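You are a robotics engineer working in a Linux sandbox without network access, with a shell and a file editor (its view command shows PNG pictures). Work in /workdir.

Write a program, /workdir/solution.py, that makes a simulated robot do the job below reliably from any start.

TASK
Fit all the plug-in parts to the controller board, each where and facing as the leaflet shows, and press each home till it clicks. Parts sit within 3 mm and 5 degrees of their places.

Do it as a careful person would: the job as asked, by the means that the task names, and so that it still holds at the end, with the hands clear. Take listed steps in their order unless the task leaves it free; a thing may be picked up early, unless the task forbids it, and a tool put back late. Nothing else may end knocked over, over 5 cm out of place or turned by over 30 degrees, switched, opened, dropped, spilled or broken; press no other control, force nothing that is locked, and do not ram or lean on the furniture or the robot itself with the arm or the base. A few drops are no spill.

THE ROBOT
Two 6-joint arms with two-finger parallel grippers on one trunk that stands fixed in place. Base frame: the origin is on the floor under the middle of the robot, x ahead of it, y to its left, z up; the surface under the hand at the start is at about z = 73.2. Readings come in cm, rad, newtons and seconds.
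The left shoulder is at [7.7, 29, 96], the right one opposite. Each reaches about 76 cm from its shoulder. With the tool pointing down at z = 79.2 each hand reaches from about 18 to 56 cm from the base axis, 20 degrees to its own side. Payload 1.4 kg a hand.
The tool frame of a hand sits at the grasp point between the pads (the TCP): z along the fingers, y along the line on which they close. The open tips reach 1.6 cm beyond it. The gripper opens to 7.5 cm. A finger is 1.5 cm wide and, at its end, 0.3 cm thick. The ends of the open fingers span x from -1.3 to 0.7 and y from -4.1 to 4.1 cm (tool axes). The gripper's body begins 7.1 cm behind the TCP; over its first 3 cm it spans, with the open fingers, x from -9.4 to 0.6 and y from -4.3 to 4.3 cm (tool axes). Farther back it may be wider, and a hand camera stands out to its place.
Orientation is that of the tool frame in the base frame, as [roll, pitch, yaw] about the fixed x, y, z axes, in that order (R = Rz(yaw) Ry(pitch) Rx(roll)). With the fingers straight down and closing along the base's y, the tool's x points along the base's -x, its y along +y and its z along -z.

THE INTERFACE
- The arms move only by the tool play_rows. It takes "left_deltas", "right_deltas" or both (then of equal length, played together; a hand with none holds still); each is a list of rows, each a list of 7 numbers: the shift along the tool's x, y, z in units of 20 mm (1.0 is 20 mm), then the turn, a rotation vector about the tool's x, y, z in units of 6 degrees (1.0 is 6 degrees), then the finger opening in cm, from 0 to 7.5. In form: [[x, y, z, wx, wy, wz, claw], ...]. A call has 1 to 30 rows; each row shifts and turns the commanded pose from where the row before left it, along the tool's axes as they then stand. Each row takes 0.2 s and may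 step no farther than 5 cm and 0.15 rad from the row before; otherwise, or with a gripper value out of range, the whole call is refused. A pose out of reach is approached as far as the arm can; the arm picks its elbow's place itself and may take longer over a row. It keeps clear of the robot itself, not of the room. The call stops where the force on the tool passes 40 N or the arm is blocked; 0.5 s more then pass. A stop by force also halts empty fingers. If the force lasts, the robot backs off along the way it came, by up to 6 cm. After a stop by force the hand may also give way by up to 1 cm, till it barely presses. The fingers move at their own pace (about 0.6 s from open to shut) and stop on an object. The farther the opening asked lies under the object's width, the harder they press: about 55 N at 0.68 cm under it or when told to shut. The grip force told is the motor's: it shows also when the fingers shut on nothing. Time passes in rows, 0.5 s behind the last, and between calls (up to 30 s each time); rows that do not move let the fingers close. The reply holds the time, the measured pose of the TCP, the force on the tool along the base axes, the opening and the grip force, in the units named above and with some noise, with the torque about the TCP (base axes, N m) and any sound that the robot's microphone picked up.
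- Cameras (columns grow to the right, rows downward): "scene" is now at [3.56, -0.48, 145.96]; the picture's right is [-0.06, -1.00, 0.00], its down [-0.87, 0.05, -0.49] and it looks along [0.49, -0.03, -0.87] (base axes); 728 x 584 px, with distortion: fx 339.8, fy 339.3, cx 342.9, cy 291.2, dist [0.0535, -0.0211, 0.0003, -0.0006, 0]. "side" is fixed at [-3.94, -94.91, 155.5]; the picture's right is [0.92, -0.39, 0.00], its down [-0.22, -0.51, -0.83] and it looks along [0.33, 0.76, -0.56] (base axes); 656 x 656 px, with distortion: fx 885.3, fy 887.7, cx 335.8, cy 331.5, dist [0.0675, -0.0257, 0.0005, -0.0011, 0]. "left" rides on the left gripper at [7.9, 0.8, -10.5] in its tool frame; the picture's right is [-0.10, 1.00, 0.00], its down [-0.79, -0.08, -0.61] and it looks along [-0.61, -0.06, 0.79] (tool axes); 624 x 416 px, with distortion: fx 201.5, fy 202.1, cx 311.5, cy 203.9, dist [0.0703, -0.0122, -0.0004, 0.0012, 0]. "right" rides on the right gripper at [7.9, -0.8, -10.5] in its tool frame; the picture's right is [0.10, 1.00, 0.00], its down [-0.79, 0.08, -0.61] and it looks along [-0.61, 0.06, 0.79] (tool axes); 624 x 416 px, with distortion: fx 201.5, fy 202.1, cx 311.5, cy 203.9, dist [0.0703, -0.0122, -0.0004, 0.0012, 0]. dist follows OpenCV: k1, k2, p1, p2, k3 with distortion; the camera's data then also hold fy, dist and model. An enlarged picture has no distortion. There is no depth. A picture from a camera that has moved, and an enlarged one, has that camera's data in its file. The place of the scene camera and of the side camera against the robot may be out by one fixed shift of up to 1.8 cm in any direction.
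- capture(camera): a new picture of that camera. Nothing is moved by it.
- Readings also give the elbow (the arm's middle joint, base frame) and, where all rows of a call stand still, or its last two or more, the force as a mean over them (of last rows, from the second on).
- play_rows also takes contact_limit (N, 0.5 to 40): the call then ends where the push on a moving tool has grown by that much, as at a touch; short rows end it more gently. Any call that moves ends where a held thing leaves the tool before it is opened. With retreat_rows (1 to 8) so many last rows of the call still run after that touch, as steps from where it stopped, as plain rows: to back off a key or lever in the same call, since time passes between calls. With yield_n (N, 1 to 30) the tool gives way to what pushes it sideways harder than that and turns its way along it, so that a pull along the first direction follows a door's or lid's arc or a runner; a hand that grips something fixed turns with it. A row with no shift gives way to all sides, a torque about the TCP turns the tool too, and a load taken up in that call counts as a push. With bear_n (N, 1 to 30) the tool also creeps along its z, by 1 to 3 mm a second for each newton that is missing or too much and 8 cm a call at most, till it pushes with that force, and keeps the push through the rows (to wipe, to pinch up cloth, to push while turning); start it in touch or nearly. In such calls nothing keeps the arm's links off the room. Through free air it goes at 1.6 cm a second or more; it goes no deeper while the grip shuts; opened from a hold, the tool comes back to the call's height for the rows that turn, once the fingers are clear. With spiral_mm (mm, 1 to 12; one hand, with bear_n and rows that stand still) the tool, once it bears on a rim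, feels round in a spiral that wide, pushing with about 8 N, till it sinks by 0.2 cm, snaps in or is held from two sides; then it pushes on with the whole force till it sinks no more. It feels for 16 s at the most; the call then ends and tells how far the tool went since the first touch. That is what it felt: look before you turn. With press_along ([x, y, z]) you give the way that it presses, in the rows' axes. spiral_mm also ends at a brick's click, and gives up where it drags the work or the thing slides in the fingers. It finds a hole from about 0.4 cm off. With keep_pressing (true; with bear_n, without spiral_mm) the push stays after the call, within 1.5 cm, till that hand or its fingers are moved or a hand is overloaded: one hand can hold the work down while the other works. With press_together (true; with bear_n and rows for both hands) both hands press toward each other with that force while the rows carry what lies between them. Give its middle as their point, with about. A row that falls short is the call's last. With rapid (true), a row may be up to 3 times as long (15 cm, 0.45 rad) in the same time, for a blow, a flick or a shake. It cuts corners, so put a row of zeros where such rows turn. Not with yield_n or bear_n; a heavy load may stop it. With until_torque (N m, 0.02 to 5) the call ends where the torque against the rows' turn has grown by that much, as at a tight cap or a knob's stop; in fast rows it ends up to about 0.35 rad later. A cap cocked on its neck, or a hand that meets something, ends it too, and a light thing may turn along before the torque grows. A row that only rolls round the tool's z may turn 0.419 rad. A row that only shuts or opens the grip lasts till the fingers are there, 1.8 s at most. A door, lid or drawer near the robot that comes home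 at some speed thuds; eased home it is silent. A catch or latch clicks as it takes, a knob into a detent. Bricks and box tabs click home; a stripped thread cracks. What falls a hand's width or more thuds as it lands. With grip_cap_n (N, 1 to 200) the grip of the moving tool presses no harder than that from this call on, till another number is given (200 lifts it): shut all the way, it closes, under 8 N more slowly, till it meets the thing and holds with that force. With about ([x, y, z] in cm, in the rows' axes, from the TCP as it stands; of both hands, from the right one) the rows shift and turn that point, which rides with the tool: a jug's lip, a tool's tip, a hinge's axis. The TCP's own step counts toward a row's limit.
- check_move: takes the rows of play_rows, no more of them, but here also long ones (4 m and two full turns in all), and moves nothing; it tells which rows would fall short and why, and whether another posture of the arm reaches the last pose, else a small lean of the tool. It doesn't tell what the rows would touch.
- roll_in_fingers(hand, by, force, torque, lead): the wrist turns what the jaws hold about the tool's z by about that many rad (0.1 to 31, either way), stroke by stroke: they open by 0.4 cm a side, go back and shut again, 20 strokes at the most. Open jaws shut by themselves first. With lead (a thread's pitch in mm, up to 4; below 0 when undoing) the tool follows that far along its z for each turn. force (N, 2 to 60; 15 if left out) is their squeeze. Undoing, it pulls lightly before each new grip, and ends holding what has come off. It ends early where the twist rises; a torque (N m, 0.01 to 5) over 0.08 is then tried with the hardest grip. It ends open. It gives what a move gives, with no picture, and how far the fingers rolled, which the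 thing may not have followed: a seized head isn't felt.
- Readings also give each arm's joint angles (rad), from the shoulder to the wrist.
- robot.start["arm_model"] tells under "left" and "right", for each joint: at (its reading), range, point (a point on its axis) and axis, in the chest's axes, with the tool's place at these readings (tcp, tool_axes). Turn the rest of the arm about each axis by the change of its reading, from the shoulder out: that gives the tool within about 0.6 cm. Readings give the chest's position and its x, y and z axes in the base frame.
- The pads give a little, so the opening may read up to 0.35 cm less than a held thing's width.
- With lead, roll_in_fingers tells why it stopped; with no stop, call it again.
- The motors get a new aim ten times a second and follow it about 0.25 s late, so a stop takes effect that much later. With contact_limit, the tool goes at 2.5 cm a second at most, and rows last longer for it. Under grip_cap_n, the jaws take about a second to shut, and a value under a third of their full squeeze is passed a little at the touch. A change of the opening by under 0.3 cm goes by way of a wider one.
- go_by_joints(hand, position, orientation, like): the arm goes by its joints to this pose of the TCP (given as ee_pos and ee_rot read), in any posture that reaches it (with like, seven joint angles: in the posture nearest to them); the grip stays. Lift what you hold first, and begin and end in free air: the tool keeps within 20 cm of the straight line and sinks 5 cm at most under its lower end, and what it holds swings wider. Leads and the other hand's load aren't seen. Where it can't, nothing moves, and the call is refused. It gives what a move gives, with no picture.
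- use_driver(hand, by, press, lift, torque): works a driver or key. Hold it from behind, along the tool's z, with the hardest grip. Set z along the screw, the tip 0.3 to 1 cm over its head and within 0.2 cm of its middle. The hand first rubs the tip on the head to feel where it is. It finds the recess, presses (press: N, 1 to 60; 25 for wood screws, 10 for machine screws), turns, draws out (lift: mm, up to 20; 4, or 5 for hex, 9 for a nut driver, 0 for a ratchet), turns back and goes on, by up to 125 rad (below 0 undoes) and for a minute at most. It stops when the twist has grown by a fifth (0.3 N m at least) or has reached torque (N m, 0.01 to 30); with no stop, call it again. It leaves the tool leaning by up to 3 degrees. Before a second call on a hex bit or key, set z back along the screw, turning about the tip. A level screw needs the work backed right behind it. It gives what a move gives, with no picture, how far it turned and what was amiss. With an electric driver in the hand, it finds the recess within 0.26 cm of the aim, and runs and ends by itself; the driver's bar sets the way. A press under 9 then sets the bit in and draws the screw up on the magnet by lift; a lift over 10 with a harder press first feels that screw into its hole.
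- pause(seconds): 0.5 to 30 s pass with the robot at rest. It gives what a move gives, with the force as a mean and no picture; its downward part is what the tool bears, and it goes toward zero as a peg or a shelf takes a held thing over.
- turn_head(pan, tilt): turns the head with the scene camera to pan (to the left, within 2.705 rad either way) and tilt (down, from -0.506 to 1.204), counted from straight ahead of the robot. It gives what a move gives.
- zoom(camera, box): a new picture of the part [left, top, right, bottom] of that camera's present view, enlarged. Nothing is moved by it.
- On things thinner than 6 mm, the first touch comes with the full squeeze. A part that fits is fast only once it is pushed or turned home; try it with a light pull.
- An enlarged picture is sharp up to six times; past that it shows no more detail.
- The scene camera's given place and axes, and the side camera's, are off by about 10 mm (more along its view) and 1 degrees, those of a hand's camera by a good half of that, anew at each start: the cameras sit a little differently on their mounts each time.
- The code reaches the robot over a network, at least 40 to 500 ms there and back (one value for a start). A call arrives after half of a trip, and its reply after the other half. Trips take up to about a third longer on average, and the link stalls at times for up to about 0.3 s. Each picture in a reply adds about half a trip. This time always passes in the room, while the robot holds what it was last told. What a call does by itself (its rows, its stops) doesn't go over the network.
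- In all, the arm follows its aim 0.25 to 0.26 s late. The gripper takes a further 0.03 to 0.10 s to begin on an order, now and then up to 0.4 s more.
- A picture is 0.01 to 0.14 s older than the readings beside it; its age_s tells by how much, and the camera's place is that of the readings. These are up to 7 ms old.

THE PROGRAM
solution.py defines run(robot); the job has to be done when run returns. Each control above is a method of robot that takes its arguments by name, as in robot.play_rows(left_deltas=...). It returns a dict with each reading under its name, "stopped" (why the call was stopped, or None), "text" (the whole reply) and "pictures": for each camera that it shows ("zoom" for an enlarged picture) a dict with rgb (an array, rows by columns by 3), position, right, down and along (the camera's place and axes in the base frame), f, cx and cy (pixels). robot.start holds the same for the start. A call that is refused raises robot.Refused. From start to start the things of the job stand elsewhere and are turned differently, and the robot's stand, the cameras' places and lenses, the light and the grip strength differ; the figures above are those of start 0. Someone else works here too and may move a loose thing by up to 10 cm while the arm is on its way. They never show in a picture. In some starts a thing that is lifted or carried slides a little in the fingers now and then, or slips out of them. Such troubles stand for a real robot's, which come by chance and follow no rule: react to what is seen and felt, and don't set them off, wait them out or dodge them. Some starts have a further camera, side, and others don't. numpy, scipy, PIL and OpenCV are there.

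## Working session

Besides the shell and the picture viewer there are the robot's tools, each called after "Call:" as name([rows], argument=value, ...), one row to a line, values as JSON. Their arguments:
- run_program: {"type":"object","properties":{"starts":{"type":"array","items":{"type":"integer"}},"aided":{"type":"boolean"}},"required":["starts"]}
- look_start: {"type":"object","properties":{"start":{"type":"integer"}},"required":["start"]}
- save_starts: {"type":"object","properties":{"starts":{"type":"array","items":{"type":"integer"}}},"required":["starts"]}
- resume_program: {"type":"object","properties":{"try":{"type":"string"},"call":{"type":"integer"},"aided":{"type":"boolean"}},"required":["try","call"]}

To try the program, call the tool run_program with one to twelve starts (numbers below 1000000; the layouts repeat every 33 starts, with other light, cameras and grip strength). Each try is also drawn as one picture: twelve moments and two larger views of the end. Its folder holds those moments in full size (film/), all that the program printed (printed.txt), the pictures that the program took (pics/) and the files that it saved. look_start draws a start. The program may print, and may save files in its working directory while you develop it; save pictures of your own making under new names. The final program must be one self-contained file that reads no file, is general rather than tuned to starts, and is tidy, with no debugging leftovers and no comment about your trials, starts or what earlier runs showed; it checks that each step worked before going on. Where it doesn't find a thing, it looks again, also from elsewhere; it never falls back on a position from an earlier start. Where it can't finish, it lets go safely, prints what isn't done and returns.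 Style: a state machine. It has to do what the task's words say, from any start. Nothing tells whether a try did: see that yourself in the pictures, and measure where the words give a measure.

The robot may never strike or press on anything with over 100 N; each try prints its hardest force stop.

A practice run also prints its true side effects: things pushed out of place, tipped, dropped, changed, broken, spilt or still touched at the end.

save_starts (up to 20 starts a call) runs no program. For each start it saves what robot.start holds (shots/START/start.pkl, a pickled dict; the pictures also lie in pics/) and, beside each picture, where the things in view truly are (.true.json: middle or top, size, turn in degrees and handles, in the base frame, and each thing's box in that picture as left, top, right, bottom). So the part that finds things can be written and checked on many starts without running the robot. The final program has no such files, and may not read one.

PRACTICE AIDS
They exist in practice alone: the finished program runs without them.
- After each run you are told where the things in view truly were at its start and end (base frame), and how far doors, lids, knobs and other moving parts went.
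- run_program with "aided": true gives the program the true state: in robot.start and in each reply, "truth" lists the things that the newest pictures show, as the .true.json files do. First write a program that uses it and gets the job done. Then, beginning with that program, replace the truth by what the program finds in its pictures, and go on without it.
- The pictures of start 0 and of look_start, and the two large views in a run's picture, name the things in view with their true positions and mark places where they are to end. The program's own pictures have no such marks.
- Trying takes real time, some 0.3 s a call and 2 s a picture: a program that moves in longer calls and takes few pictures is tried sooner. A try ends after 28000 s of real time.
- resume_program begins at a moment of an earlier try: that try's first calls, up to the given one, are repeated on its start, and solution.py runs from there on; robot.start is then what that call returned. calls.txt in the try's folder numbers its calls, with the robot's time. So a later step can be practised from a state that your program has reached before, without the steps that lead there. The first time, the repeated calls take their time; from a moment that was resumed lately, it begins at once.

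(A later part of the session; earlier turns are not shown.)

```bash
    shift = apply(best_shift(model, picture, C, reach * picture.f / distance), place) - apply(C, place)
    start = shifted(C, shift)
    return fit(model, [(picture, np.eye(4))], start, (6, 4, 2.5, 2), (start, information(0.005, 0.25)))


def land(hold, rim):
    """Bring the pins over the socket with the wrist, and lower them onto it with the shoulder alone.

    Gives the joint angles at the touch."""
    arm, span = hold.arm, np.linalg.norm(hold.part.kind.feet, axis=1).max()

    def outlook():
        T = hold.T
        J, axes = point_jacobian(arm.hand, arm.joints, T[:3, 3]), arm_chain(arm.hand, arm.joints)[2]
        J = np.vstack([J, span * axes[:, 2]])
        off = np.append(T[:3, 3] - rim[:3, 3], span * rotvec(T @ inv(rim))[2])
        fall = J[:, 1] / J[2, 1]
        return (off - fall * off[2])[[0, 1, 3]], (J - np.outer(fall, J[2]))[[0, 1, 3]], off[2] / J[2, 1], J[2, 1]

    def wanted():
        miss, slide = outlook()[:2]
        change = np.zeros(6)
        change[3:] = np.linalg.solve(slide[:, 3:], -miss)
        return np.where(np.abs(change) * np.linalg.norm(slide, axis=0) > 0.045, change, 0)

    arm.creep(wanted, 6)
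    height, rate = outlook()[2:]
    q = arm.joints - height * np.eye(6)[1]
    aim = arm.stance.read + np.clip(arm.aim - arm.stance.read, *(0.6 * arm.lag))
    aim[1] = arm.motor_angles(q)[1] + arm.lead(np.ones(6))[1] - 0.5 / rate
    arm.play([aim] * 2)
    return q
'''
open('/workdir/src/moves.py','w').write(s)
s=open('/workdir/src/things.py').read()
s=s.replace('''CAMERA_PLACE = np.array([7.9, 0.0, -10.5])
''','''CAMERA_PLACE = np.array([7.9, 0.0, -10.5])


def gripper_hulls(T, width):
    """The hulls of a gripper at a pose, each with its own pose."""
    return [(hull, T) for hull in BODY_HULLS] + [(hull, T @ pose(None, (0, side * width / 2, 0)))
                                                 for side in (-1, 1) for hull in FINGER_HULLS[side]]
''')
open('/workdir/src/things.py','w').write(s)
s=open('/workdir/src/arms.py').read()
a=s.index('        V = inv(self.camera_on_tool())\n        picture.blockers');b=s.index('    def find_fingers')
s=s[:a]+'''        hulls = gripper_hulls(inv(self.camera_on_tool()), picture.width)
        picture.blockers = hulls[:1] + hulls[len(BODY_HULLS):]

'''+s[b:]
open('/workdir/src/arms.py','w').write(s)
s=open('/workdir/src/plan.py').read()
a=s.index('    C = V @ holder.G[0]');b=s.index('    return np.mean(np.min([hull.depths')
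s=s[:a]+'    hulls = gripper_hulls(V @ holder.G[0], holder.width[0])\n'+s[b:]
s=s.replace('''    def carry_on(self''','''    def set_down(self, arm, grasp):
        """The best plan that sets a held part down, however it then lies."""
        plans = []
        for lean in (0.0, 0.4):
            for cost, place in self.free_places(ry(math.pi - lean) @ grasp.G[0, :3, :3].T):
                tool = place @ grasp.G
                place = shifted(place, (0, 0, max(0.1 - clearance(self.relief, tool, grasp.width, TIP_POINTS, 0.1)[0], 0)))
                plans.append(Plan(cost + self.costs(arm, grasp, place)[0], arm, grasp, "drop", place))
        return cheapest(plans)

    def carry_on(self''')
open('/workdir/src/plan.py','w').write(s)
s=open('/workdir/src/scene.py').read()
s=s.replace("self.kind, self.ghosts, self.score = kind, [], 0.0","self.kind, self.ghosts, self.score, self.moves = kind, [], 0.0, 0")
open('/workdir/src/scene.py','w').write(s)
s=open('/workdir/src/finder.py').read()
s=s.replace('''    def pixels(self, kind, thorough):''','''    def confirm(self, part):
        """Whether a part is still seen in its pose."""
        V, distance = inv(self.camera), np.linalg.norm(part.middle - self.camera[:3, 3])
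        search = Search(part.kind, self.picture, self.camera, self.picture.project(apply(V, part.middle)), self.bench, self.known)
        start = self.camera @ best_shift(part.model, self.picture, V @ part.T, 0.6 * self.picture.f / distance, 3.0)
        sighting = search.polish(start, True)
        if sighting.score < 0.95 or angle_between(sighting.T, part.T) > 0.2:
            return False
        self.claim(part)
        return True

    def pixels(self, kind, thorough):''')
open('/workdir/src/finder.py','w').write(s)
E
cat > src/dev.py <<'E'
"""Development wrapper: logs states, plans and looks; may limit the steps."""
import sys,time,pickle,traceback
import job,moves
from job import *
np.set_printoptions(precision=2,suppress=True,linewidth=200)
class Spy:
    def __init__(s,r): s.r=r;s.n=0;s.start=r.start;s.Refused=r.Refused;s.t=0;s.real={}
    def __getattr__(s,k):
        f=getattr(s.r,k)
        def g(**a):
            t0=time.time();rep=f(**a);s.n+=1;s.t=rep.get('t',s.t);s.real[k]=s.real.get(k,0)+time.time()-t0
            if rep.get('stopped') or rep.get('heard'): print('   #%d'%s.n,k,'STOP',rep.get('stopped'),'HEARD',rep.get('heard'))
            extra=[x for x in rep if x not in KNOWN and not x.startswith(('left_','right_'))]
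            if extra: print('   #%d extra'%s.n,{x:rep[x] for x in extra})
            return rep
        return g
KNOWN={'stopped','text','t','chest position','chest axes','head pan, tilt','pictures','taken','heard'}
def gs(g):
    f=int(g.family[0]);ph=(f%48//2)*15;ph-=360*(ph>180)
    return '%s%+d%s tip%s'%('xy?'[f//48],ph,'-+'[f%2],apply(g.G[0],[-.09,0,1.6]).round(2).tolist())
def ps(p):
    if not np.isfinite(p.cost): return 'NONE'
    return '%.1f %s %s %s'%(p.cost,p.arm.hand[0],gs(p.grasp),p.action)+(' > '+gs(p.taken) if p.action=='pass' else '')+(' %s'%(p.T[:3,3].round()) if p.action!='fit' else '')
def pe(a,b,c=np.zeros(3)):
    e=pose_error(a,b,c);return '%s %s'%(np.degrees(e[:3]).round(1),e[3:])
LOG=[]
def wrap_fn(owner,name,after,before=None):
    f=getattr(owner,name)
    def g(*a,**k):
        pre=before(*a,**k) if before else None
        r=f(*a,**k);after(r,pre,*a,**k);return r
    g.__name__=name;setattr(owner,name,g)
def main(robot,skip=(),clear=True,only_clear=False,limit=2400):
    cv2.setNumThreads(1)
    spy=Spy(robot);J=Job(spy);J.given_up=set(skip);t0=time.time();c0=time.process_time()
    if not clear:
        for p in J.loose: p.moves=6
    def look(r,pre,arm,*a,**k):
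        r.n=spy.n;LOG.append(dict(n=spy.n,hand=arm.hand,camera=arm.camera(),mount=arm.camera_on_tool(),width=arm.width,gains=arm.gains,state=J.now,kind=J.part and J.part.kind.name,T=J.part and J.part.T,C=J.hold and J.hold.C,grasp=J.hold and J.hold.grasp,seen=J.seen,seat=J.plan and J.plan.T,fitted=list(J.fitted),others=[(p.kind.name,p.T) for p in J.others(J.part)]))
    wrap_fn(Arm,'look',look)
    def see(r,pre,h,p): print('   #%d hold %.2f w%.2f'%(spy.n,h.support,h.arm.width),pe(h.arm.camera_on_tool()@h.C,h.arm.camera_on_tool()@pre,h.grasp.contact[0]));LOG[-1]['C2']=h.C
    wrap_fn(Hold,'see',see,lambda h,p:h.C)
    def loc(r,pre,arm,part,*a): print('   #%d locate %.2f'%(spy.n,part.score),None if r is None else pe(r,part.T,part.model.centre));LOG[-1]['found']=r
    wrap_fn(job,'locate',loc)
    def bd(r,pre,m,p,C,place,reach): print('   #%d board %.2f'%(spy.n,r.support),pe(r.T,C,place));LOG[-1]['board']=r.T
    wrap_fn(job,'board_in',bd)
    wrap_fn(Job,'sight',lambda r,pre,*a,**k:print('      off',r[:3,3]-[0,0,J.part.kind.depth],np.degrees(rotvec(r)).round(1),'F',J.hold.arm.force.round()))
    wrap_fn(Job,'plan_pick',lambda r,pre,*a:print('   plan',ps(r)))
    wrap_fn(Planner,'carry_on',lambda r,pre,*a:print('   next',ps(r)))
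    wrap_fn(Arm,'reach',lambda r,pre,arm,goal,within=np.inf,**k:within<9 and print('   reach %d calls'%(spy.n-pre),(inv(goal)@arm.tool)[:3,3]),lambda *a,**k:spy.n)
    wrap_fn(Arm,'creep',lambda r,pre,*a:print('   creep',r,spy.n-pre),lambda *a:spy.n)
    wrap_fn(Arm,'find_fingers',lambda r,pre,*a:print('   fingers',r))
    wrap_fn(Calibration,'add',lambda r,pre,c,arm,p,got:print('   #%d cal %.2f'%(spy.n,got.support),pre),lambda c,arm,p,got:pe(got.T,inv(arm.camera())@c.board,BOARD.centre))
    def pushed(r,pre,arm,q,point,F,*a):
        if J.now=='loosen': print('   stroke',apply(inv(J.bench.board.T),arm.tool@[0,0,1.2,1]if 0 else apply(arm.tool,[0,0,1.2])),'yaw %.0f'%np.degrees(np.arctan2(arm.tool[1,1],arm.tool[0,1])),'w',arm.width,'tq',arm.reply[arm.hand+'_wrist_torque'][2])
        if J.now=='press': print('   push',F[2],arm.force.round(),r)
    wrap_fn(Arm,'push',pushed)
    state=J.begin
    try:
        while state is not None and spy.t<limit:
            J.now=state.__name__
            if J.now=='approach' and only_clear and J.due: break
            print('[%d t%.0f r%.0f] %s'%(spy.n,spy.t,time.time()-t0,J.now),J.part.kind.name if J.part and J.now!='choose' else '')
            try: state=state()
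            except Trouble as e: print('TROUBLE',e);TR.append('%d:%s'%(spy.n,e));state=J.recover
            if J.now=='find_parts':
                for p in J.loose: print('   ',p.kind.name,None if p.T is None else '%s tilt %.0f yaw %.0f score %.2f'%(p.middle.round(1),np.degrees(np.arccos(np.clip(p.T[2,2],-1,1))),np.degrees(np.arctan2(p.T[1,0],p.T[0,0])),p.score))
    except Exception: traceback.print_exc(file=sys.stdout)
    if J.bench: J.bench.view=None
    pickle.dump(dict(log=LOG,bench=J.bench,errors=[a.errors for a in J.arms]),open('log.pkl','wb'))
    print('\n'*3+'real %.0f cpu %.0f sim %.0f calls %d'%(time.time()-t0,time.process_time()-c0,spy.t,spy.n),{k:round(v) for k,v in spy.real.items()},'fitted',sorted(J.fitted),TR)
TR=[]
E
sed -i 's/    return best.T if best.score > 0.75 else None/    part.score = best.score\n    return best.T if best.score > 0.75 else None/' src/moves.py
cat > solution.py <<'E'
import sys;sys.path.insert(0,'/workdir/src')
import dev
def run(robot): dev.main(robot,limit=420)
E
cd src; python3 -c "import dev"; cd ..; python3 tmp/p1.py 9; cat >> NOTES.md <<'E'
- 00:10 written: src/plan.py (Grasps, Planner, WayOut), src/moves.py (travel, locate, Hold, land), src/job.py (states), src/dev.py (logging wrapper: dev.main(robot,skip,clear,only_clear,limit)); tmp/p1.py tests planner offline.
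E
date
```

```text
[1833, 1833, 652, 1806, 1270, 1794, 1792, 1788, 1400, 1400, 997] 160 190 1.1702783107757568
9 X  0.4s 5.6 l y-75- tip[0.5, 0.0, 0.5] c0.36 pass > x+30- tip[0.1, 0.1, 1.6] c0.27 [36.  0.] z0.9 | 1.1 r fit
9 Y  0.0s 1.9 r y+30- tip[-0.2, 0.0, 1.5] c0.28 fit
9 Z  0.4s 5.2 l y-120+ tip[0.3, 0.0, 0.9] c0.41 pass > x+15- tip[0.1, -0.0, 1.5] c0.22 [36.  1.] z0.6 | 0.7 r fit
9 E  0.0s 0.9 r x+15- tip[0.1, -0.0, 1.4] c0.20 fit
9 CPU  0.0s 2.8 r y+30- tip[0.1, 0.0, 1.4] c0.50 fit
9 HEAT  0.2s 4.6 r y-30+ tip[0.1, 0.0, 2.3] c0.17 put [36.  5.] z1.0
9 HEAT  0.0s 0.8 r x+15- tip[0.0, -0.0, 2.2] c0.16 fit
9 CARD  0.1s NONE
9 POWER  0.0s 1.1 r x+15- tip[0.0, -0.0, 1.5] c0.34 fit
9 BED  0.0s 1.2 r x+0- tip[0.0, -0.1, 1.4] c0.26 fit
9 FAN  0.3s NONE
9 10 A  0.2s 9.2 r x-75+ tip[0.0, -0.0, 0.4] c1.15 pass > x+45- tip[0.0, -0.2, 1.3] c1.35 [36. -0.] z1.0 | 3.4 l fit
9 30 A  0.2s 6.0 l x+75+ tip[0.0, 0.0, 1.0] c0.98 pass > y+0- tip[0.1, 0.0, 1.4] c0.39 [37.  0.] z0.6 | 0.9 r fit
9 posts  0.2s NONE
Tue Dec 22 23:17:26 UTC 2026
```

Call:
run_program(starts=[27])

```text
start 27: the program ran to its end; ended at 428 s after 384 calls; force stops 0; side effects: none; picture: runs/023_start27/film.png
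truly, at the start (base frame, cm): stepper driver middle [51.9, 13.8, 74.3], turned 131.0 degrees; stepper driver middle [29.1, 27.4, 74.3], turned -157.0 degrees; stepper driver middle [59.6, 19.4, 74.3], turned -125.0 degrees; stepper driver middle [60.5, 10.2, 74.3], turned -80.0 degrees; processor module middle [33.9, 14.8, 74.1], turned 29.0 degrees; relay middle [35.4, -4.1, 74.9], turned 49.0 degrees; memory card middle [54.8, 28.0, 75.0], turned -90.0 degrees; terminal plug middle [59.9, -5.7, 74.2], turned 78.0 degrees; terminal plug middle [60.2, -12.6, 74.2], turned -50.0 degrees; terminal plug middle [35.0, -32.1, 74.2], turned -116.0 degrees; flat fuse middle [60.5, -20.7, 73.4], turned -108.0 degrees; flat fuse middle [40.3, -39.8, 73.4], turned 21.0 degrees; fan bridge middle [60.3, -32.3, 75.2], turned 69.0 degrees; nozzle pack middle [47.5, 44.5, 74.1], turned -170.0 degrees
truly, at the end (base frame, cm): stepper driver middle [51.1, -2.5, 76.6], turned -90.0 degrees; stepper driver middle [51.1, 3.5, 76.6], turned -90.0 degrees; stepper driver middle [51.1, 0.5, 76.6], turned -90.0 degrees; stepper driver middle [51.1, -5.5, 76.6], turned -90.0 degrees; processor module middle [47.1, 4.0, 76.4], turned -90.0 degrees; relay middle [47.1, -1.8, 77.1], turned -89.0 degrees; memory card middle [54.8, 28.0, 75.0], turned -90.0 degrees; terminal plug middle [59.9, -5.7, 74.2], turned 78.0 degrees; terminal plug middle [60.2, -12.6, 74.2], turned -50.0 degrees; terminal plug middle [35.0, -32.1, 74.2], turned -116.0 degrees; flat fuse middle [60.5, -20.7, 73.4], turned -108.0 degrees; flat fuse middle [40.3, -39.8, 73.4], turned 21.0 degrees; fan bridge middle [60.3, -32.3, 75.2], turned 69.0 degrees; teal spares box right lid wing middle [36.8, 64.5,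 73.3], turned to 0.0 degrees (shut 90.0, open 0.0); nozzle pack middle [47.5, 44.5, 74.1], turned -170.0 degrees; teal spares box lid flap middle [47.0, 56.0, 73.3], turned to 0.0 degrees (shut 90.0, open 0.0)
truly, parts that move: teal spares box right lid wing turns from 90 (shut) to 0 (open) degrees: 0 at the start, 0 to 0 on the way, 0 at the end; teal spares box lid flap turns from 90 (shut) to 0 (open) degrees: 0 at the start, 0 to 0 on the way, 0 at the end
ra {'5.26 times; it has an f, cx and cy of its own': ''}
   #363 extra {'5.25 times; it has an f, cx and cy of its own': ''}
   #364 extra {'5.26 times; it has an f, cx and cy of its own': ''}
   #365 extra {'5.28 times; it has an f, cx and cy of its own': ''}
   #366 extra {'5.29 times; it has an f, cx and cy of its own': ''}
[366 t412 r325] find_parts relay
    card None
    green plug [60.2 -6.9 74.2] tilt 1 yaw 78 score 1.64
    orange plug [ 60.4 -13.8  74.2] tilt 0 yaw -51 score 1.31
    grey plug [ 34.8 -32.9  74.2] tilt 0 yaw -118 score 1.47
    red fuse [ 60.4 -21.9  73.4] tilt 87 yaw -109 score 1.56
    green fuse [ 40.  -40.7  73.4] tilt 88 yaw 22 score 1.75
    bridge [ 60.  -33.4  75.2] tilt 3 yaw 68 score 1.34
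[366 t412 r328] choose 
[366 t412 r328] look_around relay
   #368 extra {'5.28 times; it has an f, cx and cy of its own': ''}
   #369 extra {'5.29 times; it has an f, cx and cy of its own': ''}
   #370 extra {'5.25 times; it has an f, cx and cy of its own': ''}
   #371 extra {'5.26 times; it has an f, cx and cy of its own': ''}
   #372 extra {'5.25 times; it has an f, cx and cy of its own': ''}
   #373 extra {'5.26 times; it has an f, cx and cy of its own': ''}
   #374 extra {'5.28 times; it has an f, cx and cy of its own': ''}
   #375 extra {'5.29 times; it has an f, cx and cy of its own': ''}
[375 t418 r338] find_parts relay
    card None
    green plug [60.2 -6.9 74.2] tilt 1 yaw 78 score 1.64
    orange plug [ 60.4 -13.8  74.2] tilt 0 yaw -51 score 1.31
    grey plug [ 34.8 -32.9  74.2] tilt 0 yaw -118 score 1.47
    red fuse [ 60.4 -21.9  73.4] tilt 87 yaw -109 score 1.56
    green fuse [ 40.  -40.7  73.4] tilt 88 yaw 22 score 1.75
    bridge [ 60.  -33.4  75.2] tilt 3 yaw 68 score 1.34
[375 t418 r342] choose 
[375 t418 r342] look_around relay
   #377 extra {'5.28 times; it has an f, cx and cy of its own': ''}
   #378 extra {'5.29 times; it has an f, cx and cy of its own': ''}
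   #379 extra {'5.25 times; it has an f, cx and cy of its own': ''}
   #380 extra {'5.26 times; it has an f, cx and cy of its own': ''}
   #381 extra {'5.25 times; it has an f, cx and cy of its own': ''}
   #382 extra {'5.26 times; it has an f, cx and cy of its own': ''}
   #383 extra {'5.28 times; it has an f, cx and cy of its own': ''}
   #384 extra {'5.29 times; it has an f, cx and cy of its own': ''}



real 352 cpu 62 sim 427 calls 384 {'go_by_joints': 1, 'turn_head': 8, 'zoom': 73, 'play_rows': 209} fitted [0, 1, 2, 3, 4, 5] ['292:the board is hidden']
```

```bash
cd /workdir; sed -i "s/if x not in KNOWN and not x.startswith(('left_','right_'))/if x not in KNOWN and not x.startswith(('left_','right_')) and 'times;' not in x/" src/dev.py; grep -v 'extra' runs/023_start27/printed.txt | head -330 | cut -c1-130 | awk 'NR<=125'
```

```text
[0 t0 r0] begin 
[11 t4 r10] calibrate 
   fingers (np.float32(0.6191421), array([-0.6 ,  0.12,  0.74]))
   #15 cal 0.65 [-1.5 -4.  -2.2] [1.6  0.68 1.24]
   #17 cal 0.82 [1.  0.4 0.2] [-0.29 -0.25 -0.06]
   #19 cal 0.75 [-0.3  0.2  0.1] [0.24 0.14 0.22]
   #21 cal 0.56 [0.3 0.5 0.4] [ 0.1   0.17 -0.  ]
   fingers (np.float32(0.5519175), array([ 0.04,  0.49, -0.74]))
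   #24 cal 0.70 [ 0.4 -3.9  4.3] [-0.31 -1.12 -1.37]
   #26 cal 0.78 [ 0.8  0.5 -0.4] [-0.4  -0.28  0.46]
   #28 cal 0.80 [ 0.7  0.2 -0.4] [ 0.21 -0.09  0.01]
   #30 cal 0.82 [0.2 0.  0. ] [ 0.05 -0.09  0.13]
[31 t41 r35] find_parts 
    blue driver [30.  26.9 74.3] tilt 1 yaw -158 score 1.26
    blue driver [52.6 12.8 74.3] tilt 3 yaw 130 score 1.13
    blue driver [60.3 18.3 74.3] tilt 1 yaw -126 score 1.35
    purple driver [61.   9.  74.4] tilt 0 yaw -81 score 1.22
    processor [34.6 14.1 74.1] tilt 1 yaw 28 score 1.52
    relay [35.7 -4.8 74.9] tilt 0 yaw 48 score 1.49
    card None
    green plug [60.2 -6.9 74.2] tilt 1 yaw 78 score 1.64
    orange plug [ 60.4 -13.8  74.2] tilt 0 yaw -51 score 1.31
    grey plug [ 34.8 -32.9  74.2] tilt 0 yaw -118 score 1.47
    red fuse [ 60.4 -21.9  73.4] tilt 87 yaw -109 score 1.56
    green fuse [ 40.  -40.7  73.4] tilt 88 yaw 22 score 1.75
    bridge [ 60.  -33.4  75.2] tilt 3 yaw 68 score 1.34
[31 t41 r43] choose 
[31 t41 r44] approach blue driver
   plan 1.1 l x+15- tip[0.15, -0.03, 1.37] fit
   #33 locate 1.16 [-0.6  0.6 -0.1] [-0.05 -0.26 -0.31]
   plan 1.1 l x+15- tip[0.15, -0.03, 1.37] fit
[33 t52 r50] grasp blue driver
   reach 1 calls [ 0.11 -0.22  0.06]
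   reach 4 calls [ 0.06 -0.04  0.12]
[39 t61 r55] lift blue driver
[40 t62 r56] inspect blue driver
   #41 hold 0.77 w1.37 [ 0.4 -0.1 -0.4] [-0.04 -0.16 -0.02]
   next 0.7 l x+15- tip[-0.01, -0.1, 1.19] fit
[41 t62 r57] align blue driver
   #43 hold 0.77 w1.37 [-0.1  0.4 -0.1] [ 0.   -0.   -0.01]
   #43 board 0.69 [-0.1  0.  -0.2] [-0.21  0.38  0.27]
      off [ 0.57 -0.66  0.96] [-0.6 -0.1 -0.6] F [-0. -0.  1.]
   reach 4 calls [-0.14 -0.22 -0.2 ]
   creep True 6
   #56 hold 0.77 w1.37 [-0.1 -0.2 -0. ] [0. 0. 0.]
   #56 board 0.66 [ 0.  -0.1  0.1] [-0.03 -0.   -0.05]
      off [ 0.02 -0.14 -0.06] [0.  0.3 0. ] F [-1.  1.  6.]
   reach 4 calls [0.23 0.01 0.44]
   creep True 1
   #65 hold 0.77 w1.37 [ 0.  -0.  -0.1] [-0. -0.  0.]
   #65 board 0.66 [ 0.   0.  -0.1] [0.07 0.05 0.04]
      off [ 0.01 -0.02 -0.06] [ 0.2  0.2 -0.1] F [-2.  0.  3.]
[65 t86 r76] press blue driver
   push -14.0 [-2.  3. 11.] 
   #67 play_rows STOP None HEARD snap
   push -19.0 [-4.  2. 14.] snap
   #68 hold 0.65 w1.37 [-0.2  0.1  0.2] [ 0. -0. -0.]
   #68 board 0.65 [ 0.1 -0.   0.1] [ 0.09  0.04 -0.13]
      off [ 0.01  0.07 -0.69] [ 0.2  0.5 -0.2] F [-4.  2. 14.]
   push -1.0 [ 6. -3.  1.] 
[72 t94 r82] verify blue driver
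   #73 board 0.65 [-0. -0. -0.] [-0.12 -0.17  0.11]
Fitted the blue driver (X).
[73 t94 r83] choose 
[73 t94 r83] approach blue driver
   plan 1.7 l x+30- tip[0.15, 0.05, 1.5] fit
   #75 locate 1.19 [-1.2  0.2  0.1] [ 0.33 -0.4  -0.12]
   plan 1.8 l x+30- tip[0.15, 0.05, 1.5] fit
[75 t97 r87] grasp blue driver
   reach 3 calls [-0.1  -0.03 -0.18]
   reach 1 calls [ 0.09  0.01 -0.07]
[80 t106 r91] lift blue driver
[81 t107 r92] inspect blue driver
   #82 hold 0.79 w0.99 [-0.   1.   0.2] [-0.24 -0.02 -0.03]
   next 1.1 l x+30- tip[0.13, -0.03, 1.53] fit
[82 t107 r93] align blue driver
   #84 hold 0.79 w0.99 [-0.  -0.   0.1] [-0.    0.    0.01]
   #84 board 0.67 [-0.  -0.1 -0.6] [-0.14  0.31  0.31]
      off [ 0.11 -1.71 -0.01] [-1.4  1.4 -1.3] F [-0. -0.  2.]
   reach 3 calls [0.06 0.18 0.1 ]
   creep False 6
   #96 hold 0.79 w0.99 [ 0.1 -0.   0. ] [ 0.   -0.   -0.01]
   #96 board 0.66 [ 0.2 -0.1  0.3] [-0.07 -0.06 -0.17]
      off [ 0.01  0.03 -0.03] [ 0.1 -0.3  0. ] F [ 2. -1.  3.]
[96 t122 r104] press blue driver
   push -14.0 [ 1.  0. 10.] 
   #98 play_rows STOP None HEARD snap
   push -19.0 [ 2. -1. 14.] snap
   #99 hold 0.79 w0.99 [0.  0.1 0. ] [ 0.  0. -0.]
   #99 board 0.66 [ 0.2 -0.1  0.2] [ 0.05  0.07 -0.13]
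      off [ 0.01  0.07 -0.65] [ 0.3 -0.6  0.1] F [ 2. -1. 14.]
   push -1.0 [-2.  2. -2.] 
[103 t130 r109] verify blue driver
   #104 board 0.66 [-0.2  0.3 -0.3] [ 0.16 -0.18  0.18]
Fitted the blue driver (Y).
[104 t130 r110] choose 
[104 t130 r110] approach blue driver
   plan 4.4 l x+0+ tip[0.15, 0.9, 1.23] put [31.  4. 73.]
   #106 locate 1.30 [-1.3  2.5 -0.2] [ 0.35 -0.16 -0.09]
   plan 4.3 l x-15+ tip[0.15, 0.42, 1.37] put [31.  4. 73.]
[106 t132 r112] grasp blue driver
   reach 2 calls [0.2  0.08 0.11]
   reach 4 calls [-0.13 -0.1  -0.23]
[113 t141 r116] lift blue driver
[114 t142 r117] inspect blue driver
   #115 hold 0.80 w0.98 [ 0.8  0.5 -0.2] [-0.12 -0.01 -0.05]
   next 3.8 l x-15+ tip[0.17, 0.45, 1.54] put [31.  4. 73.]
[115 t142 r118] put_down blue driver
[120 t150 r122] choose 
[120 t150 r122] approach blue driver
   plan 1.0 r x+15- tip[0.15, -0.03, 1.37] fit
   #123 locate 1.31 [-0.3 -0.4 -0.4] [0.11 0.27 0.16]
   plan 1.0 r x+15- tip[0.15, -0.03, 1.37] fit
[123 t155 r125] grasp blue driver
   reach 2 calls [0.11 0.02 0.05]
   reach 2 calls [ 0.14 -0.01 -0.03]
[128 t161 r128] lift blue driver
[129 t163 r129] inspect blue driver
   #130 hold 0.84 w0.99 [-0.   0.2 -0.2] [-0.1   0.01  0.04]
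   next 0.6 r x+15- tip[0.16, -0.24, 1.39] fit
[130 t163 r129] align blue driver
   #132 hold 0.84 w0.99 [-0. -0.  0.] [-0.01  0.    0.02]
   #132 board 0.67 [-0.2  0.  -0.1] [ 0.15 -0.13  0.06]
      off [1.14 0.27 0.77] [-0.9 -0.5 -1.2] F [-0. -0.  2.]
   reach 4 calls [ 0.5  -0.26  0.44]
```

```bash
cd /workdir; ls; wc -l src/*.py
```

```text
crop.py
dump.py
f1.py
k1.py
k2.py
k3.py
k4.py
kin_test.py
mb.py
mb2.py
mh.py
mont.py
mp.py
pics
runs
shots
solution.py
src
start0
stats.py
t1.py
t2.py
t3.py
t4.py
t5.py
t6.py
tmp
   296 src/arms.py
    72 src/dev.py
    59 src/devlib.py
    18 src/devs.py
    55 src/exp2.py
    46 src/explib.py
   282 src/finder.py
   162 src/geom.py
   441 src/job.py
   190 src/moves.py
   365 src/plan.py
   181 src/scene.py
   239 src/things.py
   305 src/vision.py
  2711 total
```

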